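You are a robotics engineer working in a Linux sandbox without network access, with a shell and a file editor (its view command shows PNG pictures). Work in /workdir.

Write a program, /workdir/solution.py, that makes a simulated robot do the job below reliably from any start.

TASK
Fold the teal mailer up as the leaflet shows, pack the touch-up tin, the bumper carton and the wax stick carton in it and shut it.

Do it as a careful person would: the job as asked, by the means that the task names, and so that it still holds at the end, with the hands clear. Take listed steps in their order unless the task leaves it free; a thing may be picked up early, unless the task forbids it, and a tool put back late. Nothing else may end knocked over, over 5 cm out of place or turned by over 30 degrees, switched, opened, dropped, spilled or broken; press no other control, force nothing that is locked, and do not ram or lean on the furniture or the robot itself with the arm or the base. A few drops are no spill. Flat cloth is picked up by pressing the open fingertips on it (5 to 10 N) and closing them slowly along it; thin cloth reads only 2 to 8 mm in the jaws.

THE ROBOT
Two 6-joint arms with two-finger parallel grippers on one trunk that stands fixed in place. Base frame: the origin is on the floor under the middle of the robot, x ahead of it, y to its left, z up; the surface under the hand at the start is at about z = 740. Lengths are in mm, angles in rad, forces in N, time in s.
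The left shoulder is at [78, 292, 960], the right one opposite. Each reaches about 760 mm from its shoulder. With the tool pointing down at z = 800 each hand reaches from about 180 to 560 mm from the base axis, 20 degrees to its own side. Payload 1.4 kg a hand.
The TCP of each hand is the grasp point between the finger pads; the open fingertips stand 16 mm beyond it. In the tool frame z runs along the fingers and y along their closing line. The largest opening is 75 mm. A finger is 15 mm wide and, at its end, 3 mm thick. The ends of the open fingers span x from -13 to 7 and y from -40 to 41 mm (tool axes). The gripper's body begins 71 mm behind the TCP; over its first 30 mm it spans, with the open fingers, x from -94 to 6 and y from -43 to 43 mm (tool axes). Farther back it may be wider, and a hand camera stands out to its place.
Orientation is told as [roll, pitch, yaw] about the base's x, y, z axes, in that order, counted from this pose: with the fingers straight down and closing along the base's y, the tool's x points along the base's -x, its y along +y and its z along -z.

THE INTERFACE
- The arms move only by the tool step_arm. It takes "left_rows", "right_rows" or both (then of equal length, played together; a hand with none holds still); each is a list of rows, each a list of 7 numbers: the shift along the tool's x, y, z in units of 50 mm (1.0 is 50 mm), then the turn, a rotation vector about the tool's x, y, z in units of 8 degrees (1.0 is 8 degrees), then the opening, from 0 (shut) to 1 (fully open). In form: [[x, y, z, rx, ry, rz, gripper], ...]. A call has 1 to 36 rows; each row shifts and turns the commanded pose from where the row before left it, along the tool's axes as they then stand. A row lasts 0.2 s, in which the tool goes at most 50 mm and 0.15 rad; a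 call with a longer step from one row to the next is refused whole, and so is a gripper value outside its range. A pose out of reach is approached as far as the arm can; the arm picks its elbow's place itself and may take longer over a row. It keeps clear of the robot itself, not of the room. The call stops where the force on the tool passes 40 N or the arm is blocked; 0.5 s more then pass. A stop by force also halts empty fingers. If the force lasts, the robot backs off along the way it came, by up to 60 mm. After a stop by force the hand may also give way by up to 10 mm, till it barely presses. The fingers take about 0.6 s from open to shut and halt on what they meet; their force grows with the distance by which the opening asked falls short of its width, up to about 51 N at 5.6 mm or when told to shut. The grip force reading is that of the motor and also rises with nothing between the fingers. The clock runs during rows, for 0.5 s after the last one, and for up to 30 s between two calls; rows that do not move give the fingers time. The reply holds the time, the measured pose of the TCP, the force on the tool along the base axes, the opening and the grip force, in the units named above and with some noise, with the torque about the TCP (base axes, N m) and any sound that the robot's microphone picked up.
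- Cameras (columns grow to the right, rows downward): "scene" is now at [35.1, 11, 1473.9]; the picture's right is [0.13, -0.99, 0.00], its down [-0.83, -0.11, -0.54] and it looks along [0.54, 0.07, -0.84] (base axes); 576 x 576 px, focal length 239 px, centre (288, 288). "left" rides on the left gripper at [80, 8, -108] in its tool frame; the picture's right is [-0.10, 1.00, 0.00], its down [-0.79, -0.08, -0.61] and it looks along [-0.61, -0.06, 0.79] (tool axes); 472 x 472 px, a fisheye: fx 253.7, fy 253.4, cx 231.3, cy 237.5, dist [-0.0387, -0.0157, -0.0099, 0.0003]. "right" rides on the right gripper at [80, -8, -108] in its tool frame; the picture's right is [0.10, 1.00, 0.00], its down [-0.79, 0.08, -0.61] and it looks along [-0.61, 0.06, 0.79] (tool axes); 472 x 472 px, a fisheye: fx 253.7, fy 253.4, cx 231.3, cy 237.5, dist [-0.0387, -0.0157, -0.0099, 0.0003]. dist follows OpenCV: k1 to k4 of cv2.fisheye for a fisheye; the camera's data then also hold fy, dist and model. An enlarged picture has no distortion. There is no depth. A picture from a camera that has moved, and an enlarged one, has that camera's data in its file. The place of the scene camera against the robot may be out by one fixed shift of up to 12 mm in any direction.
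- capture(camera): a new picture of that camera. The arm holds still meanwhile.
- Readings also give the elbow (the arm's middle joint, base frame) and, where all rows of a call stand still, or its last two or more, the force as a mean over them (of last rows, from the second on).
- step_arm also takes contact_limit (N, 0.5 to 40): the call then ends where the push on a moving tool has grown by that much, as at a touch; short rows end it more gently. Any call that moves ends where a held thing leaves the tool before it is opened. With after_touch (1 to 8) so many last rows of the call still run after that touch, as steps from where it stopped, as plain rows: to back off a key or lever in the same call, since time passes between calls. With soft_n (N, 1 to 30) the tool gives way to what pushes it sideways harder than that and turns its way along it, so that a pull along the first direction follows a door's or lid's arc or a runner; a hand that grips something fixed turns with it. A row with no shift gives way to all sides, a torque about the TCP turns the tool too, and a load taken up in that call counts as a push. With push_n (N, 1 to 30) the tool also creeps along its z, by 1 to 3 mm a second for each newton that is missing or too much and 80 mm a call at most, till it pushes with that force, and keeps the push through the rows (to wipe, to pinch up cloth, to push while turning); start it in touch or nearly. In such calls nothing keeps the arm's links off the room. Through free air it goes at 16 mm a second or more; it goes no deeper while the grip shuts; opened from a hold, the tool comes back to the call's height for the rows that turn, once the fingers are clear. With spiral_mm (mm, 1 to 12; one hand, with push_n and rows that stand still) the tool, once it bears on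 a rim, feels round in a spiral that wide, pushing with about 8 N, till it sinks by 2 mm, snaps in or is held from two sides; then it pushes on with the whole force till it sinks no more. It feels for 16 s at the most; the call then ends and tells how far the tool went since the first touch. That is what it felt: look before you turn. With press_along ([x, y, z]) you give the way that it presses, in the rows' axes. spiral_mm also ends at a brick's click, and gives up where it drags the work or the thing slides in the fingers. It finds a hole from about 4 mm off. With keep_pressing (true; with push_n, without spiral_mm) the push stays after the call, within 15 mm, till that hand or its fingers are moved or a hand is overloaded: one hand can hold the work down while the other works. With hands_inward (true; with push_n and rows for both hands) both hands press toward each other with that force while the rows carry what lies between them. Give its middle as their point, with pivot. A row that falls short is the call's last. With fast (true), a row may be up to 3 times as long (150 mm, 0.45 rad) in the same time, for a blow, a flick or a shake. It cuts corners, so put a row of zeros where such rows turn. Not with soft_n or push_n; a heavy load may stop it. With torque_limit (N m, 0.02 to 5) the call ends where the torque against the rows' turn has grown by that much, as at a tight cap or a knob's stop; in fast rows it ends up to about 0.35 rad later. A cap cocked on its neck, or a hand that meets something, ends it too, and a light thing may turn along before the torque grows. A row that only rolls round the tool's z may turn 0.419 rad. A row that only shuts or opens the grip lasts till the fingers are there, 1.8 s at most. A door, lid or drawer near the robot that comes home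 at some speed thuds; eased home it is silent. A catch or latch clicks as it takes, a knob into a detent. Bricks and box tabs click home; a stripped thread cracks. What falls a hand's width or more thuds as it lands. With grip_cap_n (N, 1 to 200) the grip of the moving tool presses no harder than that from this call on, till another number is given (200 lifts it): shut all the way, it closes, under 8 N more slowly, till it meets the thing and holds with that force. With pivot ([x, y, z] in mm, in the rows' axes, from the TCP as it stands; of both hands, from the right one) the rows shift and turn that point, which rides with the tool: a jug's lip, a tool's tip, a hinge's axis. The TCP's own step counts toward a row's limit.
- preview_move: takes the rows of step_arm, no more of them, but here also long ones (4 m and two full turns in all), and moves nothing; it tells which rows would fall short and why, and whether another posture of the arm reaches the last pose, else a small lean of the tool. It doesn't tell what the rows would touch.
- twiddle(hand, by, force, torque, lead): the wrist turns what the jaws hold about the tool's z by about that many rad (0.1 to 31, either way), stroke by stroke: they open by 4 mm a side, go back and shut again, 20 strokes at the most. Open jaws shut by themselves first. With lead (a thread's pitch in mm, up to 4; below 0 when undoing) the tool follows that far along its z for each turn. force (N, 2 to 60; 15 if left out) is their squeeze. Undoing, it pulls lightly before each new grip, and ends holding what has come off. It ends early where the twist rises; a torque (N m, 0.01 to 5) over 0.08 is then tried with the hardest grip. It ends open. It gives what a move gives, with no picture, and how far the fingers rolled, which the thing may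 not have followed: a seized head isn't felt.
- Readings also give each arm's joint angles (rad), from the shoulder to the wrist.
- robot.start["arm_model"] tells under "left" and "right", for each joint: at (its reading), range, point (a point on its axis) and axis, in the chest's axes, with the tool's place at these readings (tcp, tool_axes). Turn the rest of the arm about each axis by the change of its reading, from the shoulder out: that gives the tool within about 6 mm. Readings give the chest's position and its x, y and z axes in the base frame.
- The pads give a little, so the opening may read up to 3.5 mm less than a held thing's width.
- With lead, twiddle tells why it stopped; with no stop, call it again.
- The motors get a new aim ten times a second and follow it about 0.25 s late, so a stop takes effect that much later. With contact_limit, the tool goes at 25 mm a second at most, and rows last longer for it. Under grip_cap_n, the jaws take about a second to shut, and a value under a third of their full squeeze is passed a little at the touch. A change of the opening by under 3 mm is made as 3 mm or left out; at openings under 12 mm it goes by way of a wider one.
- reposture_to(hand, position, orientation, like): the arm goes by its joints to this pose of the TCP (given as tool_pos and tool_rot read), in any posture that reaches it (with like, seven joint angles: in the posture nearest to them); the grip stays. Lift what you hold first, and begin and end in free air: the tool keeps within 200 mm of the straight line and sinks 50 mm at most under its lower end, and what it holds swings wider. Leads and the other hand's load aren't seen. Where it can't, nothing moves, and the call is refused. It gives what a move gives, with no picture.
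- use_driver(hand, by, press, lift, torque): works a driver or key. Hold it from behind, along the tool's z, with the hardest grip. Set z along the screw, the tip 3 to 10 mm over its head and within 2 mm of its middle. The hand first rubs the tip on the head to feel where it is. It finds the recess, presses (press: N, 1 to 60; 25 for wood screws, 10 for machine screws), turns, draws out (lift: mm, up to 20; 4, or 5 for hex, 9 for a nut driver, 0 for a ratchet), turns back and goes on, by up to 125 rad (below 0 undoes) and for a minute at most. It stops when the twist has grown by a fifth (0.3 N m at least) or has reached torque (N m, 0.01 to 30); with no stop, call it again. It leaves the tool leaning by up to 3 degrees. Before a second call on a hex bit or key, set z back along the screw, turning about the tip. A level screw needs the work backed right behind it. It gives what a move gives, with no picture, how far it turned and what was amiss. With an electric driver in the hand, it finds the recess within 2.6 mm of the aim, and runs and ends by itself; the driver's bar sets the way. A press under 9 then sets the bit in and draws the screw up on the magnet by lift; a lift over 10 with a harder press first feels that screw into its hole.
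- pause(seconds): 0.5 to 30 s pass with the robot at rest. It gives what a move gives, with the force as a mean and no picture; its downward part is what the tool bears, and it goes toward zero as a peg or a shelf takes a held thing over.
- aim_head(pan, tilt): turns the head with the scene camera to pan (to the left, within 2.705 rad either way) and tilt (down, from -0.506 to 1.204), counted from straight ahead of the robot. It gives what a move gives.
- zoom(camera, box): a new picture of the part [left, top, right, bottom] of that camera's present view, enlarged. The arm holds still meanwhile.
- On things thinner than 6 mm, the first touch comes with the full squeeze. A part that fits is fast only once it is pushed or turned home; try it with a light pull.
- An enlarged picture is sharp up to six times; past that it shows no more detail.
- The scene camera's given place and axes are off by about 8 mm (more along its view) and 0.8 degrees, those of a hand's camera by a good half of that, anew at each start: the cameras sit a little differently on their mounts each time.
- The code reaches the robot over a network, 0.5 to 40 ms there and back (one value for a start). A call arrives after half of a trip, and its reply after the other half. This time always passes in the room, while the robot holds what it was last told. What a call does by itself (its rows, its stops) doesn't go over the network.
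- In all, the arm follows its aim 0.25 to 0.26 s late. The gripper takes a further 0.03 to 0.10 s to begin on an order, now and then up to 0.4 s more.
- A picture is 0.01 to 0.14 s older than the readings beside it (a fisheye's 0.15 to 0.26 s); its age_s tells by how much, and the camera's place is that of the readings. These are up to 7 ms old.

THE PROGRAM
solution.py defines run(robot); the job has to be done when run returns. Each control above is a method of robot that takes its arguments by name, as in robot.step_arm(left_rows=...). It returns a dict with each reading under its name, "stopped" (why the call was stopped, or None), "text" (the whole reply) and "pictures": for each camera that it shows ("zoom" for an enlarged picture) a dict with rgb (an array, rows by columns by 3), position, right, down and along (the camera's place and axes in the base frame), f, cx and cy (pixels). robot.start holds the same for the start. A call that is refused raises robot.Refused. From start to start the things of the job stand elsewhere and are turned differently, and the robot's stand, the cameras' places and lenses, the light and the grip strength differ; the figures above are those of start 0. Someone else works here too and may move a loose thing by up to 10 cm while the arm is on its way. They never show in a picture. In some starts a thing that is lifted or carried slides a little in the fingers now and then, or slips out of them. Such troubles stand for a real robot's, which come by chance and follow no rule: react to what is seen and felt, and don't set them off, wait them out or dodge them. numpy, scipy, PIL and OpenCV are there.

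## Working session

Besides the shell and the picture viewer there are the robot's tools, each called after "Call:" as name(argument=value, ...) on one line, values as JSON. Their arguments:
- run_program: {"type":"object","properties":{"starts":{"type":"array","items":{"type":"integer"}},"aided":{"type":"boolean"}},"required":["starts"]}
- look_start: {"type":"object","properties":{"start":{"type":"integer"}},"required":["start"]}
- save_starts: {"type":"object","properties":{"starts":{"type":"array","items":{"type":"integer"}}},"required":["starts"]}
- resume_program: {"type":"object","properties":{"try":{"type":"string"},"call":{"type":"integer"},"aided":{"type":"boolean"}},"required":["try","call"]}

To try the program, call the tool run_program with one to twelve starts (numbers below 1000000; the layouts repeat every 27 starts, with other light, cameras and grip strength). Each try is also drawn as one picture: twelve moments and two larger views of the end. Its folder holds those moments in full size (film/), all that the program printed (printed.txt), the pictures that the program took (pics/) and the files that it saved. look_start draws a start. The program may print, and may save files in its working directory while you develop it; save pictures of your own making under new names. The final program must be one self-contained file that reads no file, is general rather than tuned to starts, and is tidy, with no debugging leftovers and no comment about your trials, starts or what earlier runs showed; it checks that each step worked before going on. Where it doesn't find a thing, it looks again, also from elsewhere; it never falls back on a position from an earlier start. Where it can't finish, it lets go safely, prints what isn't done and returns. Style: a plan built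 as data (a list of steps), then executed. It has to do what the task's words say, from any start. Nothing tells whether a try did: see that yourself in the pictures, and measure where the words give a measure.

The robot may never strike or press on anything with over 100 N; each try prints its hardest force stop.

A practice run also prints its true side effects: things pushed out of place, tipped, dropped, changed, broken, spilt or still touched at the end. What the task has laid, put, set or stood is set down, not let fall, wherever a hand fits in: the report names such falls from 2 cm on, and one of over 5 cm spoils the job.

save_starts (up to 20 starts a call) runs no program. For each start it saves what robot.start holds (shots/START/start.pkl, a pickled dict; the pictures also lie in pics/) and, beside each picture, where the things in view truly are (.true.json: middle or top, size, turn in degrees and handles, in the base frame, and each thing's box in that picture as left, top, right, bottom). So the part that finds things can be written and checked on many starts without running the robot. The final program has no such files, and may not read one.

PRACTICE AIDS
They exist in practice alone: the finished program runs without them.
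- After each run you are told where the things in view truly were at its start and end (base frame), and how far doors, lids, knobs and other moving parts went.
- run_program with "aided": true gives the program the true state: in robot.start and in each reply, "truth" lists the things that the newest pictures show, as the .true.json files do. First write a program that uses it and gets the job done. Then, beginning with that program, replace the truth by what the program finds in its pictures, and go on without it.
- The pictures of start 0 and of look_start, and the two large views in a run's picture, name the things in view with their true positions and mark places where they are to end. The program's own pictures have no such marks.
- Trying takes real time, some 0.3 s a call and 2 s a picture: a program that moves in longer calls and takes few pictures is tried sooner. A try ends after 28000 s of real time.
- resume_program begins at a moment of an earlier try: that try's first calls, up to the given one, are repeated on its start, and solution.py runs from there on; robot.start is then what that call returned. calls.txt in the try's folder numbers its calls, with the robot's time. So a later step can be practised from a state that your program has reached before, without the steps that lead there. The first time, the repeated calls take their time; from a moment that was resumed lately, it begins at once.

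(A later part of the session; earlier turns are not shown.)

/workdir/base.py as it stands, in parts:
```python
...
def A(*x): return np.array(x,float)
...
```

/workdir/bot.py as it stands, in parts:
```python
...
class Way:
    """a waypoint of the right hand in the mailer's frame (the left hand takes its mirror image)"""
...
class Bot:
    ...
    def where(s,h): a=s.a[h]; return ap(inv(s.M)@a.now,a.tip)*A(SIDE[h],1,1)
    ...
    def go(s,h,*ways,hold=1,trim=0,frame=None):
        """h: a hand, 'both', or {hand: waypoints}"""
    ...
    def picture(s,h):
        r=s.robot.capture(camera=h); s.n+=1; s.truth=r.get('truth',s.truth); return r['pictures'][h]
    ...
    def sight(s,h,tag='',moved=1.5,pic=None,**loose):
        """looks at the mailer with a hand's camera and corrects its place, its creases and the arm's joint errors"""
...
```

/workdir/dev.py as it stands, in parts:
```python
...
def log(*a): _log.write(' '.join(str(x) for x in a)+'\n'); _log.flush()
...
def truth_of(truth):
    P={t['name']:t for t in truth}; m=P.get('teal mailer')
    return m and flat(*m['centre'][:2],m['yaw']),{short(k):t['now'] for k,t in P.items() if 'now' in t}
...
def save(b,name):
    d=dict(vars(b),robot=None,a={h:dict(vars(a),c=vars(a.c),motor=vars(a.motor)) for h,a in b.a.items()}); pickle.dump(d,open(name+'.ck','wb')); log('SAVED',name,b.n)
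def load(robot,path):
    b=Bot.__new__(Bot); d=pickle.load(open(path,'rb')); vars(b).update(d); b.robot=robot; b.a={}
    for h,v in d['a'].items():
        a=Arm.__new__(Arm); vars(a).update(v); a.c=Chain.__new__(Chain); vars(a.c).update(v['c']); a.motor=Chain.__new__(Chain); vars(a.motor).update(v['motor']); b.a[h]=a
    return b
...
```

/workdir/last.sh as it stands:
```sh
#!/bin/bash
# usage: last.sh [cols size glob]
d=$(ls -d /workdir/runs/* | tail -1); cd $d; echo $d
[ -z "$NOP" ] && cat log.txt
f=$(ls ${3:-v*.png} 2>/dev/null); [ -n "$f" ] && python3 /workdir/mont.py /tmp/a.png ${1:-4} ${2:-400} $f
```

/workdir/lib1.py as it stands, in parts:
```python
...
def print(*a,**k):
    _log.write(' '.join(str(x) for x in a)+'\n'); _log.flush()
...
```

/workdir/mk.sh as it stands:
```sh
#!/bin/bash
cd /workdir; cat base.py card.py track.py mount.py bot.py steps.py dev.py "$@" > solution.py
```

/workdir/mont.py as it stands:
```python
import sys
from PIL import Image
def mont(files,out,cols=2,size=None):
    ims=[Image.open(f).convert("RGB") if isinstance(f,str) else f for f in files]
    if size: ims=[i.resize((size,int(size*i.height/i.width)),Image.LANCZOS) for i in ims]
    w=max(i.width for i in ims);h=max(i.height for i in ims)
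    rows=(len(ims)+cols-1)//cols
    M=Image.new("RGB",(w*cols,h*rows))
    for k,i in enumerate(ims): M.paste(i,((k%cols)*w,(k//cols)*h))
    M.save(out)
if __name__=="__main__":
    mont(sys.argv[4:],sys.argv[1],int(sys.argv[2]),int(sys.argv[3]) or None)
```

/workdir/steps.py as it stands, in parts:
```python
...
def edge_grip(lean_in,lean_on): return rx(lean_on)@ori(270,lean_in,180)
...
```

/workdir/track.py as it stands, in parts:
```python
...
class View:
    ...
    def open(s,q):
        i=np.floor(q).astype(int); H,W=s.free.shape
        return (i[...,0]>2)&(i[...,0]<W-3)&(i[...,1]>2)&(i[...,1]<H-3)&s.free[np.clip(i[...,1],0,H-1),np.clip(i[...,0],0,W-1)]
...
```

Call:
resume_program(try="025_start0", call=14, aided=true)

```text
start 0: the program ran to its end; ended at 233 s after 156 calls; force stops 0; side effects: none; picture: runs/032_start0/film.png
truly, at the start (base frame, mm): teal mailer middle [440.0, 57.0, 741.0], turned -71.0 degrees; touch-up tin middle [645.0, 437.0, 751.0], turned 155.0 degrees; teal mailer inside top [444.0, 58.0, 743.0], turned -71.0 degrees; bumper carton middle [640.0, -152.0, 750.0], turned 142.0 degrees; wax stick carton middle [466.0, -243.0, 749.0], turned 179.0 degrees; teal mailer right front ear middle [397.0, -91.0, 741.0], turned to -0.0 degrees (shut 90.0, open 0.0); teal mailer front wall middle [355.0, 26.0, 741.0], turned to 0.0 degrees (shut 90.0, open 0.0); teal mailer left front ear middle [314.0, 145.0, 741.0], turned to -0.0 degrees (shut 90.0, open 0.0); teal mailer right outer wall middle [486.0, -74.0, 741.0], turned to -0.0 degrees (shut 90.0, open 0.0); teal mailer right wall top middle [498.0, -109.0, 741.0], turned to 0.0 degrees (shut 90.0, open 0.0); teal mailer left wall top middle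 [382.0, 222.0, 741.0], turned to 0.0 degrees (shut 90.0, open 0.0); teal mailer left outer wall middle [394.0, 187.0, 741.0], turned to -0.0 degrees (shut 90.0, open 0.0); teal mailer left inner wall middle [369.0, 258.0, 741.0], turned to 0.0 degrees (shut 90.0, open 0.0); teal mailer right inner wall middle [511.0, -144.0, 741.0], turned to 0.0 degrees (shut 90.0, open 0.0); teal mailer left back ear middle [483.0, 204.0, 741.0], turned to 0.0 degrees (shut 90.0, open 0.0); teal mailer right back ear middle [566.0, -32.0, 741.0], turned to 0.0 degrees (shut 90.0, open 0.0)
truly, at the end (base frame, mm): teal mailer middle [282.0, -107.0, 741.0], turned -110.0 degrees; touch-up tin middle [645.0, 437.0, 751.0], turned 155.0 degrees; teal mailer inside top [286.0, -108.0, 743.0], turned -110.0 degrees; bumper carton middle [644.0, -178.0, 750.0], turned 158.0 degrees; wax stick carton middle [442.0, -333.0, 749.0], turned -177.0 degrees; teal mailer right lid wing middle [411.0, -279.0, 742.0], turned to 0.3 degrees (shut 90.0, open 0.0); teal mailer left lid wing middle [491.0, -57.0, 742.0], turned to 0.2 degrees (shut 90.0, open 0.0); teal mailer lid middle [452.0, -168.0, 742.0], turned to 0.0 degrees (shut 90.0, open 0.0); teal mailer tuck flap middle [532.0, -197.0, 742.0], turned to 0.3 degrees (shut 90.0, open 0.0); teal mailer left back ear middle [409.0, -19.0, 742.0], turned to 0.0 degrees (shut 90.0, open 0.0); teal mailer right back ear middle [324.0, -255.0, 742.0], turned to 0.2 degrees (shut 90.0, open 0.0); teal mailer back wall middle [368.0, -138.0, 742.0], turned to -0.1 degrees (shut 90.0, open 0.0); teal mailer left wall top middle [341.0, 59.0, 742.0], turned to 0.0 degrees (shut 90.0, open 0.0); teal mailer left inner wall middle [354.0, 94.0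, 742.0], turned to -0.0 degrees (shut 90.0, open 0.0); teal mailer left outer wall middle [329.0, 23.0, 742.0], turned to 0.0 degrees (shut 90.0, open 0.0); teal mailer right outer wall middle [235.0, -236.0, 741.0], turned to -0.1 degrees (shut 90.0, open 0.0)
truly, parts that move: teal mailer right front ear turns from 90 (shut) to 0 (open) degrees: -0 at the start, -0 to 0.1 on the way, 0.1 at the end; teal mailer front wall turns from 90 (shut) to 0 (open) degrees: 0 at the start, 0 to 0.1 on the way, 0.1 at the end; teal mailer left front ear turns from 90 (shut) to 0 (open) degrees: -0 at the start, -0 to -0 on the way, 0 at the end; teal mailer right outer wall turns from 90 (shut) to 0 (open) degrees: -0 at the start, -0.1 to 0.1 on the way, -0.1 at the end; teal mailer right wall top turns from 90 (shut) to 0 (open) degrees: 0 at the start, 0 to 0.3 on the way, 0.2 at the end; teal mailer left wall top turns from 90 (shut) to 0 (open) degrees: 0 at the start, 0 to 0.1 on the way, 0 at the end; teal mailer left outer wall turns from 90 (shut) to 0 (open) degrees: -0 at the start, -0 to -0 on the way, 0 at the end; teal mailer left inner wall turns from 90 (shut) to 0 (open) degrees: 0 at the start, 0 to 0 on the way, -0 at the end
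```

```bash
cd /workdir; ./last.sh 4 330 | grep -v see
```

```text
/workdir/runs/032_start0
V 14 22 28 0 [-0. -0.] [158.2   0.4] [157.9  -0.9] in [146.6   1.4] [146.7   0.3] [0.1 0. ] up [102.6  19.4] [101.3  19.9] [ 1. -0.]
V 14 22 6 1 [-0. -0.] [157.3   0.3] [155.9  -0.9] in [148.5   0.7] [148.   -0.5] [-0.  0.] up [148.3  10.9] [148.    7.5] [6.3 4.7]
V 14 22 28 1 [-0. -0.] [157.   -0.2] [160.3  -1.1] in [146.3   0.3] [149.2  -0.1] [-0.  0.] up [146.  11.] [149.   11.8] [6.7 8.5]
V 4 22 28 0 [-0. -0.] [158.1  -0.5] [160.   -1.1] in [144.5   0.5] [147.9  -0.1] [-0. -0.] up [146.    9.5] [148.9   6.6] [4.4 3. ]
V 14 32 28 0 [-0. -0.] [157.5   0.1] [158.5  -0.6] in [146.5   1.1] [145.7   0.6] [0.1 0. ] up [100.1  21.5] [102.3  21.3] [ 1.3 -0. ]
V 14 22 28 0 [1.3 0. ] [157.9  -0.3] [159.6  -1.1] in [143.3   1.1] [149.9   0.4] [0.9 0. ] up [107.4  16.8] [107.1  18.8] [1.2 0. ]
V 14 22 6 1 [-0.  0.] [156.2  -0.1] [160.   -0.7] in [145.4   0.3] [150.9  -0. ] [0.1 0. ] up [100.5  20.1] [105.9  19.5] [1.2 0. ]
V 14 22 28 1 [-0.  0.] [157.2  -0. ] [160.4  -0.9] in [144.    0.6] [152.3  -0.3] [-0.  0.] up [99.7 21.2] [107.6  19.4] [1.1 0. ]
V 4 22 28 0 [-0.  0.] [157.1  -0.2] [157.8  -0.6] in [147.1   0.8] [147.3  -0.1] [ 0.1 -0. ] up [127.8  13.1] [128.7   9.5] [0.4 0.4]
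V 14 32 28 0 [-0.  0.] [158.5   0.3] [154.1   0.1] in [148.3   1.5] [146.    0.8] [-0.  0.] up [102.2  17.5] [108.7  19.3] [0.1 0. ]
V 14 22 28 0 [-0.1 -0. ] [155.9   0.2] [156.9  -0.1] in [146.5   1.4] [148.2   0.4] [0. 0.] up [101.7  18.1] [111.   19.7] [1.3 0. ]
V 14 22 6 1 [-0.  0.] [156.2  -0.1] [155.9  -0.2] in [148.1   0.4] [149.3   0.3] [-0. -0.] up [148.3  10.3] [149.1   6.3] [5.3 3.7]
V 14 22 28 1 [-0.  0.] [157.6  -0.3] [153.6   1.9] in [148.8   0.4] [147.4   0.2] [-0.  0.] up [149.1  12.3] [147.7   7.3] [6.5 3.8]
V 4 22 28 0 [-0.  0.] [159.5  -1.1] [158.6  -0.4] in [143.3   0.2] [150.9   0.2] [-0.  0.] up [135.   12.7] [140.3   7.3] [0.7 0. ]
V 14 32 28 0 [0.7 0. ] [157.2  -0.1] [153.2   2.5] in [114.9   1.4] [103.7   4.7] [0.1 0.3] up [97.9 22.8] [102.5  22. ] [0.2 0.3]
```

```bash
cd /workdir; cat > e14.py <<'E'
def main(robot):
    b=load(robot,'/workdir/runs/025_start0/c1.ck'); end=247.5; v=0; k=8
    for lin,lon,n,seat in[(6,0,8,0),(6,-12,8,0),(16,0,8,0),(6,10,8,0),(-3,0,8,0),(6,-25,8,0)]*3:
        R=edge_grip(lin,lon); tip=(3,-37.5,16); dn=4; kin=11
        def W(u,z,f=None,**k): return Way((u,v,z),R,1,f,tip,**k)
        def ang(): b.picture('scene'); Z=truth_of(b.truth)[1]; return A(*[sum(Z.get(h+' '+p,0)*w for p,w in(('outer',144),('top',75),('inner',68)))*D for h in HANDS])
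        b.go('both',W(end+5,40),W(end-14,16),W(end-14,1,(0,0,-4),step=5),W(end-14,1,(0,0,-4)),W(end-14,16),W(end+5,16),hold=2)
        for h in HANDS: b.sight(h,'pry',moved=6)
        a0=ang()
        b.go('both',W(end+4,6,step=7),W(end+4,-1,(0,0,-dn/2),step=3),W(end+4,-1,(0,0,-dn)),hold=1); z0=[b.where(h)[[0,2]] for h in HANDS]
        b.go('both',*[W(end+4-4*t,-1,(-kin*t,0,-dn)) for t in np.linspace(0,1,n+1)[1:]],hold=1)
        a1=ang(); z1=[b.where(h)[[0,2]] for h in HANDS]
        b.go('both',W(end,-1,(-9,0,-dn/2)),W(end,-1,(-k,0,-1)),W(end,11,(-k,0,0),step=3),hold=0)
        log('V',lin,lon,a0,*z0,'in',*z1,a1,'up',*[b.where(h)[[0,2]] for h in HANDS],ang())
        b.go('both',W(end+8,14))
E
./mk.sh e14.py
```

```text
(no output)
```

Call:
resume_program(try="025_start0", call=14, aided=true)

```text
start 0: the program ran to its end; ended at 212 s after 180 calls; force stops 0; side effects: none; picture: runs/033_start0/film.png
truly, at the start (base frame, mm): teal mailer middle [440.0, 57.0, 741.0], turned -71.0 degrees; touch-up tin middle [645.0, 437.0, 751.0], turned 155.0 degrees; teal mailer inside top [444.0, 58.0, 743.0], turned -71.0 degrees; bumper carton middle [640.0, -152.0, 750.0], turned 142.0 degrees; wax stick carton middle [466.0, -243.0, 749.0], turned 179.0 degrees; teal mailer right front ear middle [397.0, -91.0, 741.0], turned to -0.0 degrees (shut 90.0, open 0.0); teal mailer front wall middle [355.0, 26.0, 741.0], turned to 0.0 degrees (shut 90.0, open 0.0); teal mailer left front ear middle [314.0, 145.0, 741.0], turned to -0.0 degrees (shut 90.0, open 0.0); teal mailer right outer wall middle [486.0, -74.0, 741.0], turned to -0.0 degrees (shut 90.0, open 0.0); teal mailer right wall top middle [498.0, -109.0, 741.0], turned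 to 0.0 degrees (shut 90.0, open 0.0); teal mailer left wall top middle [382.0, 222.0, 741.0], turned to 0.0 degrees (shut 90.0, open 0.0); teal mailer left outer wall middle [394.0, 187.0, 741.0], turned to -0.0 degrees (shut 90.0, open 0.0); teal mailer left inner wall middle [369.0, 258.0, 741.0], turned to 0.0 degrees (shut 90.0, open 0.0); teal mailer right inner wall middle [511.0, -144.0, 741.0], turned to 0.0 degrees (shut 90.0, open 0.0); teal mailer left back ear middle [483.0, 204.0, 741.0], turned to 0.0 degrees (shut 90.0, open 0.0); teal mailer right back ear middle [566.0, -32.0, 741.0], turned to 0.0 degrees (shut 90.0, open 0.0)
truly, at the end (base frame, mm): teal mailer middle [370.0, -7.0, 742.0], turned -89.0 degrees; touch-up tin middle [645.0, 437.0, 751.0], turned 155.0 degrees; teal mailer inside top [374.0, -7.0, 743.0], turned -89.0 degrees; bumper carton middle [640.0, -152.0, 750.0], turned 142.0 degrees; wax stick carton middle [466.0, -249.0, 749.0], turned -172.0 degrees; teal mailer right inner wall middle [373.0, -220.0, 742.0], turned to -0.0 degrees (shut 90.0, open 0.0); teal mailer left inner wall middle [368.0, 206.0, 742.0], turned to 0.0 degrees (shut 90.0, open 0.0); teal mailer left wall top middle [368.0, 168.0, 742.0], turned to 0.0 degrees (shut 90.0, open 0.0); teal mailer right wall top middle [372.0, -183.0, 742.0], turned to -0.1 degrees (shut 90.0, open 0.0); teal mailer left outer wall middle [369.0, 131.0, 742.0], turned to 0.0 degrees (shut 90.0, open 0.0); teal mailer right outer wall middle [372.0, -145.0, 742.0], turned to 0.0 degrees (shut 90.0, open 0.0); teal mailer left back ear middle [458.0, 119.0, 742.0], turned to 0.0 degrees (shut 90.0, open 0.0); teal mailer right back ear middle [461.0, -131.0, 742.0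], turned to 0.0 degrees (shut 90.0, open 0.0); teal mailer left front ear middle [279.0, 117.0, 742.0], turned to 0.1 degrees (shut 90.0, open 0.0); teal mailer right front ear middle [282.0, -134.0, 742.0], turned to 0.1 degrees (shut 90.0, open 0.0); teal mailer left lid wing middle [549.0, 112.0, 742.0], turned to 0.0 degrees (shut 90.0, open 0.0)
truly, parts that move: teal mailer right front ear turns from 90 (shut) to 0 (open) degrees: -0 at the start, -0 to 0.1 on the way, 0.1 at the end; teal mailer front wall turns from 90 (shut) to 0 (open) degrees: 0 at the start, 0 to 0.1 on the way, 0 at the end; teal mailer left front ear turns from 90 (shut) to 0 (open) degrees: -0 at the start, -0 to 0.1 on the way, 0.1 at the end; teal mailer right outer wall turns from 90 (shut) to 0 (open) degrees: -0 at the start, -0 to 2.6 on the way, 0 at the end; teal mailer right wall top turns from 90 (shut) to 0 (open) degrees: 0 at the start, -0.1 to 2.7 on the way, -0.1 at the end; teal mailer left wall top turns from 90 (shut) to 0 (open) degrees: 0 at the start, -0.1 to 2.8 on the way, 0 at the end; teal mailer left outer wall turns from 90 (shut) to 0 (open) degrees: -0 at the start, -0.1 to 2.5 on the way, 0 at the end; teal mailer left inner wall turns from 90 (shut) to 0 (open) degrees: 0 at the start, 0 to 2.7 on the way, 0 at the end
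```

```bash
cd /workdir; ./last.sh 4 330 | grep -v see
```

```text
/workdir/runs/033_start0
V 6 0 [0. 0.] [250.6   0.1] [253.   -0.6] in [242.5   0.1] [246.   -0.3] [0. 0.] up [243.1  11.8] [246.3  10.6] [10.3 10. ]
V 6 -12 [0. 0.] [251.9   1.5] [251.4   1.3] in [242.8   1.8] [245.    1.2] [0.1 0.4] up [209.4  16.1] [211.6  11.3] [0.  0.1]
V 16 0 [0.1 0.1] [250.8   0.3] [251.8  -0.1] in [238.9   0.6] [247.7   0.2] [0.  0.1] up [239.7  13.6] [247.3  10.9] [11.6 10. ]
V 6 10 [ 0. -0.] [253.2   0.5] [252.8  -0.5] in [245.1   0.8] [240.8   0.1] [ 0. -0.] up [245.4  10.9] [241.7   9.6] [8.8 8.9]
V -3 0 [2.9 2.9] [252.6   5.3] [253.    4.6] in [228.    1.8] [223.4   1.9] [0. 0.] up [212.4   9.6] [211.7   9. ] [0. 0.]
V 6 -25 [0. 0.] [252.6   3. ] [251.8   3.2] in [240.7   3.2] [243.7   3.5] [0.4 0. ] up [209.2  16.5] [207.4  16.5] [-0.1  0. ]
V 6 0 [0. 0.] [253.   -0.4] [254.2  -0.4] in [246.2  -0.4] [237.5   0.1] [0. 0.] up [246.5  11. ] [238.4  11.2] [10.4 10.2]
V 6 -12 [0. 0.] [251.7   1.2] [252.5   1.4] in [244.2   1.3] [239.    1.9] [0.4 0. ] up [211.9  12.9] [210.9  15.6] [ 0.2 -0.1]
V 16 0 [0. 0.] [250.4  -0. ] [252.   -0.4] in [246.4   0.2] [237.1   0.3] [0.3 0. ] up [246.1  12.1] [237.9  12.5] [10.4 11.1]
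V 6 10 [-0.  0.] [251.2   0.1] [252.6   0.1] in [244.7   0.2] [238.1   0.4] [-0.  0.] up [213.5  11.9] [213.4  15.1] [1.8 0. ]
V -3 0 [0.8 0.1] [255.6   5.6] [252.2   4.8] in [230.5   2.3] [222.4   2. ] [ 0.  -0.1] up [211.7   9.5] [213.2   8.9] [0. 0.]
V 6 -25 [0. 0.] [253.5   3.3] [252.5   3.6] in [243.9   3.4] [238.9   4. ] [0. 0.] up [209.8  16. ] [210.2  17.1] [0.1 0. ]
V 6 0 [0.1 0. ] [252.3  -0.2] [252.6  -0.6] in [243.5   0. ] [239.8  -0.3] [0. 0.] up [243.8  10.1] [240.6  12.2] [ 8.5 11.3]
V 6 -12 [-0.  0.] [253.8   1.3] [252.3   1.4] in [242.7   1.6] [239.8   1.9] [0.4 0.2] up [211.4  13.7] [210.9  15.5] [0.1 0.1]
V 16 0 [0. 0.] [252.   -0.1] [252.1  -0.2] in [237.5   0.6] [245.3   0.4] [0. 0.] up [239.   12.3] [244.4  12.7] [10.1 11.1]
V 6 10 [ 0.  -0.1] [251.3   0.2] [252.5  -0.2] in [244.8   0.4] [237.8   0.1] [ 0.  -0.1] up [214.1  13.2] [211.4  14.3] [ 1.9 -0.1]
V -3 0 [0.8 0.1] [253.7   5.7] [250.9   3.7] in [227.8   2.4] [222.6   1.6] [0.1 0.1] up [212.3   9.6] [213.1   9.7] [0. 0.]
V 6 -25 [0. 0.] [252.3   3.5] [254.2   3.4] in [242.4   3.3] [240.7   3.5] [0.5 0.1] up [210.2  16.9] [208.2  15.7] [ 0.  -0.1]
```

```bash
cd /workdir
ls runs/033_start0/film | head -20; python3 mont.py /tmp/a.png 2 800 $(ls runs/033_start0/film/* | tail -3) runs/025_start0/pics/*_left.png 2>/dev/null; python3 -c "
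from PIL import Image
im=Image.open('/workdir/runs/033_start0/film.png'); print(im.size); im.thumbnail((1500,1500)); im.save('/tmp/a.png')"
```

```text
00_16s.png
01_37s.png
02_58s.png
03_80s.png
04_102s.png
05_123s.png
06_135s.png
07_157s.png
08_178s.png
09_194s.png
10_205s.png
11_212s.png
(1280, 1000)
```

View /tmp/a.png

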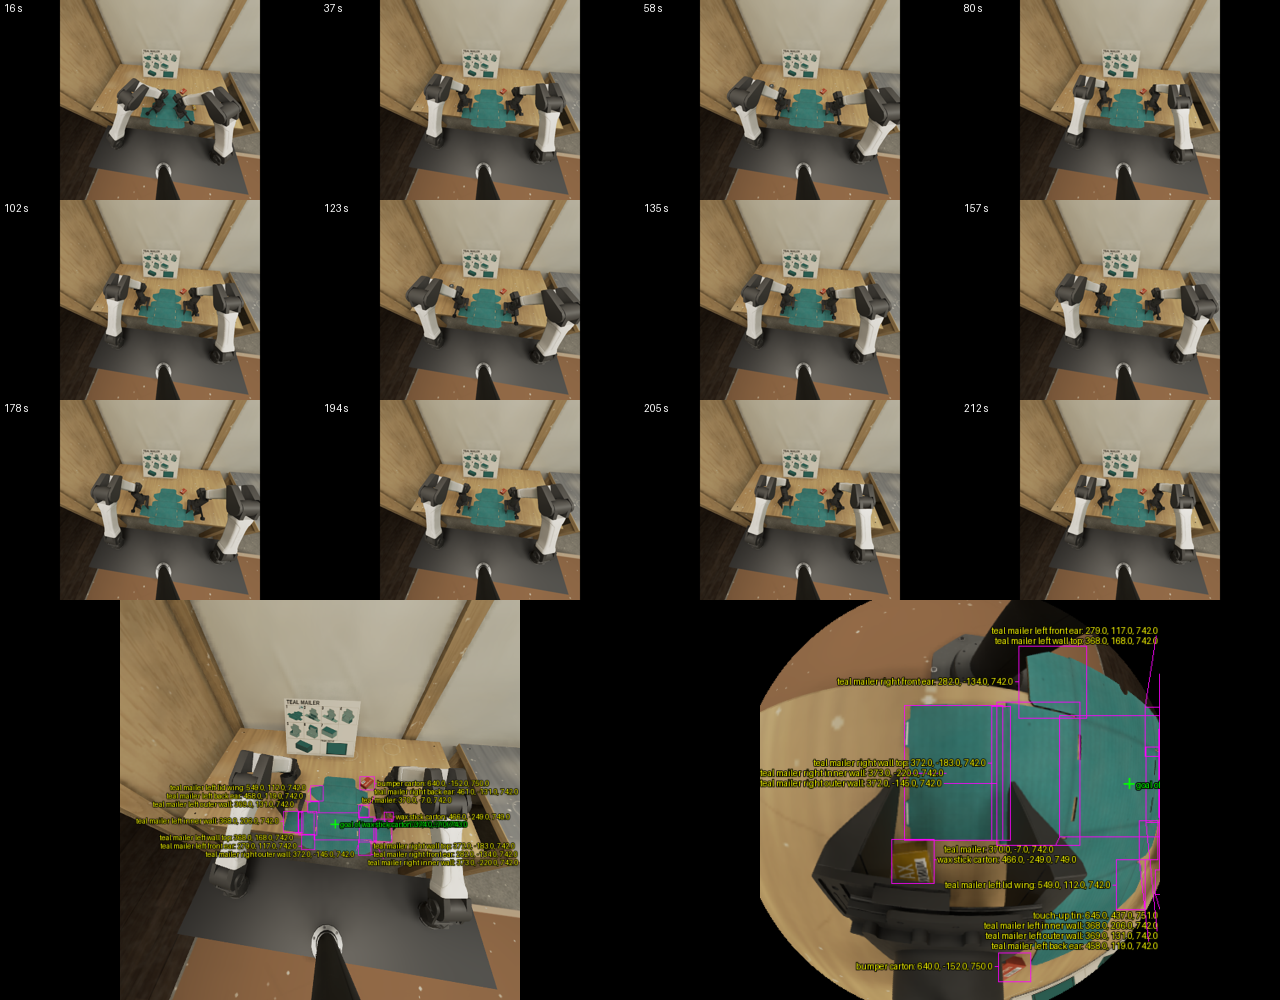

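```bash
cd /workdir && ls && wc -l *.py && cat base.py
```

```text
an1.py
an10.py
an11.py
an12.py
an13.py
an14.py
an15.py
an16.py
an2.py
an3.py
an4.py
an5.py
an6.py
an7.py
an8.py
an9.py
balls.npy
base.py
bot.py
card.py
coll.pkl
d1.py
dev.py
e1.py
e10.py
e11.py
e12.py
e13.py
e14.py
e15.py
e2.py
e3.py
e4.py
e5.py
e6.py
e7.py
e8.py
e9.py
geo.py
geo1.py
kin.py
last.sh
lib0.py
lib1.py
mk.sh
mont.py
mount.py
pics
rect.py
runs
shots
solution.py
start0
steps.py
track.py
vis0.py
    21 an1.py
     9 an10.py
     8 an11.py
    13 an12.py
    17 an13.py
    11 an14.py
    19 an15.py
    15 an16.py
    14 an2.py
    19 an3.py
    15 an4.py
    14 an5.py
    17 an6.py
    29 an7.py
     9 an8.py
     9 an9.py
    89 base.py
   130 bot.py
    26 card.py
     4 d1.py
    51 dev.py
    24 e1.py
    22 e10.py
     6 e11.py
    16 e12.py
     4 e13.py
    15 e14.py
    13 e15.py
    18 e2.py
    31 e3.py
     9 e4.py
    39 e5.py
    23 e6.py
    24 e7.py
    15 e8.py
    23 e9.py
    97 geo.py
    16 geo1.py
    31 kin.py
    76 lib0.py
   170 lib1.py
    12 mont.py
    18 mount.py
    20 rect.py
   476 solution.py
    51 steps.py
    96 track.py
    59 vis0.py
  1943 total
import math, re, itertools, pickle, time
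import cv2, numpy as np
from PIL import Image
from scipy.linalg import block_diag
from scipy.ndimage import map_coordinates
from scipy.optimize import least_squares
from scipy.spatial.transform import Rotation as Rot
np.set_printoptions(precision=1,suppress=True,linewidth=170,legacy='1.25')
D=np.pi/180; HANDS=('left','right'); SIDE={'left':-1,'right':1}; OTHER={'left':'right','right':'left'}; R0=np.diag([-1.,1.,-1.]); TABLE=740
inv=np.linalg.inv; norm=np.linalg.norm
def A(*x): return np.array(x,float)
def rv(R): return Rot.from_matrix(R).as_rotvec()
def vr(v): return Rot.from_rotvec(v).as_matrix()
def rz(a): return vr(A(0,0,a*D))
def ry(a): return vr(A(0,a*D,0))
def rx(a): return vr(A(a*D,0,0))
def rpy(r): return Rot.from_euler('xyz',r).as_matrix()@R0
def T(R=np.eye(3),p=(0,0,0)):
    M=np.eye(4); M[:3,:3]=R; M[:3,3]=p; return M
def ap(M,P): return np.asarray(P,float)@M[:3,:3].T+M[:3,3]
def mix(M,N,t): return T(M[:3,:3]@vr(t*rv(M[:3,:3].T@N[:3,:3])),M[:3,3]+t*(N[:3,3]-M[:3,3]))
def ori(cam,lean=0,to=0):
    """camera side towards azimuth cam; fingers lean by `lean` so that they point towards azimuth `to`"""
    return vr(A(np.sin(to*D),-np.cos(to*D),0)*lean*D)@rz(cam-180)@R0
def flat(x,y,yaw): return T(rz(yaw),(x,y,TABLE))
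def yaw_of(M): return math.atan2(M[1,0],M[0,0])/D
DESK=flat(0,0,-90)
def skew(a): return np.array([[0,-a[2],a[1]],[a[2],0,-a[0]],[-a[1],a[0],0]])
def wrap(a): return (a+180)%360-180
def level(M): return flat(M[0,3],M[1,3],yaw_of(M))
def cs(a): return A(math.cos(a*D),math.sin(a*D))
def rodr(a,t):
    K=skew(a)
    return np.eye(3)+np.sin(t)*K+(1-np.cos(t))*K@K
class Chain:
    def __init__(s,m,chest=(0,0,960)):
        s.keep=k=[i for i,r in enumerate(m['range']) if r[1]>r[0]]
        s.q0=np.array(m['at'])[k]; s.lim=np.array(m['range'])[k]
        s.pt=np.array(m['point'])[k]+chest; s.ax=np.array(m['axis'])[k]; s.ax/=norm(s.ax,axis=1)[:,None]
        s.tcp=np.array(m['tcp'])+chest; s.R=Rot.from_matrix(np.array(m['tool_axes']).T).as_matrix()
        s.safe=(s.lim[:,0]+A(3,3,27,3,3,3)*D,s.lim[:,1]-3*D); s.bias=np.zeros(6); s.shift=np.zeros(3)
    def fk(s,q):
        R=np.eye(3); t=s.shift; ax=[];P=[]
        for a,p,d in zip(s.ax,s.pt,q+s.bias-s.q0):
            ax.append(R@a); P.append(R@p+t)
            r=rodr(a,d); t=t+R@(p-r@p); R=R@r
        p=R@s.tcp+t; ax=np.array(ax); P=np.array(P)
        return T(R@s.R,p),np.vstack([np.cross(ax,p-P).T,ax.T]),P
    def ik(s,M,q,tip=(0,0,0),clip=True):
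        """joint angles for the pose M; where it is out of reach, the point tip keeps its place and the tool leans"""
        q=np.array(q,float); w=A(1,1,1,40,40,40); lo,hi=s.safe if clip else (q-9,q+9); goal=ap(M,tip); q=np.clip(q,lo,hi)
        for i in range(60):
            N,J,_=s.fk(q); p=ap(N,tip); e=np.r_[goal-p,rv(M[:3,:3]@N[:3,:3].T)]
            J=np.vstack([J[:3]-skew(p-N[:3,3])@J[3:],J[3:]])*w[:,None]; free=np.ones(6,bool)
            for k in range(4):
                F=J*free; d=np.linalg.solve(F.T@F+np.eye(6),F.T@(w*e)); stuck=(q<=lo)&(d<0)|(q>=hi)&(d>0)
                if not stuck.any(): break
                free&=~stuck
            q=np.clip(q+d*min(1,.3/(np.abs(d).max()+1e-12)),lo,hi)
            if np.abs(d).max()<1e-4: break
        return q,norm(e*A(1,1,1,1/D,1/D,1/D))
class Cam:
    def __init__(s,pic):
        s.pic=pic; s.p=np.array(pic['position'],float)
        s.R=Rot.from_matrix(np.array([pic['right'],pic['down'],pic['along']],float).T).as_matrix()
        s.f=np.array([pic['f'],pic.get('fy',pic['f'])]); s.c=np.array([pic['cx'],pic['cy']]); s.k=pic.get('dist')
    def pix(s,X):
        if s.k is None: return s.c+s.f*X[...,:2]/np.maximum(X[...,2:],1)
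        r=norm(X[...,:2],axis=-1,keepdims=True)+1e-9; t=np.arctan2(r,X[...,2:]); k=s.k; t2=np.minimum(t,1.3)**2
        return s.c+s.f*X[...,:2]/r*t*(1+t2*(k[0]+t2*(k[1]+t2*(k[2]+t2*k[3]))))
    def proj(s,P): return s.pix((P-s.p)@s.R)
def boxp(x,y,z): return np.array(list(itertools.product(x,y,z)),float)
def cyl(a,b,r,n=8):
    a=A(*a);b=A(*b);d=(b-a)/norm(b-a);e=np.cross(d,A(.3,.5,.8));e/=norm(e);f=np.cross(d,e)
    return np.array([p+r*(np.cos(t)*e+np.sin(t)*f) for p in(a,b) for t in np.arange(n)*2*np.pi/n])
def handparts(h,gap):
    s=-SIDE[h]; o={}
    for m,n in((1,'f+'),(-1,'f-')):
        sec=[boxp(x,(0,t),(z,)) for x,t,z in(((-2,5),3,16),((-32,6),10,-28),((-62,6),24,-57))]
        for k in(0,1): o[n+str(k)]=(np.vstack(sec[k:k+2])+A(0,gap/2,0))*A(1,m,1)
        o[n+'2']=(boxp((-82,6),(0,24),(-57,-71))+A(0,gap/2,0))*A(1,m,1)
    o['rail']=boxp((-88,5),(-43,43),(-68,-88)); o['motor']=cyl((-43.5,0,-88),(-43.5,0,-190),29); o['lump']=boxp((-94,-65),(-13,13),(-85,-112))
    o['stalk']=cyl((-20,0,-132),(85,8*s,-118),6,4); o['cam']=boxp((-12,12),(-12,12),(-24,0))@ry(-37.7).T+A(80,8*s,-108)
    return o
def armparts(h,chain,q,gap):
    M,J,P=chain.fk(q); o={k:ap(M,v) for k,v in handparts(h,gap).items()}; ax=J[3:].T; w=ap(M,(-43.5,0,-185))
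    e=ax[4]*np.sign((w-P[3])@ax[4]); c=w+M[:3,2]*6
    o['wrist']=cyl(c+e*32,c+e*92,36); o['wrist2']=cyl(w-e*45,w+e*45,25); o['pitch']=cyl(P[3]-ax[3]*33,P[3]+ax[3]*33,33); o['fore']=cyl(P[2],P[3],30); o['upper']=cyl(P[1],P[2],35)
    return o
```

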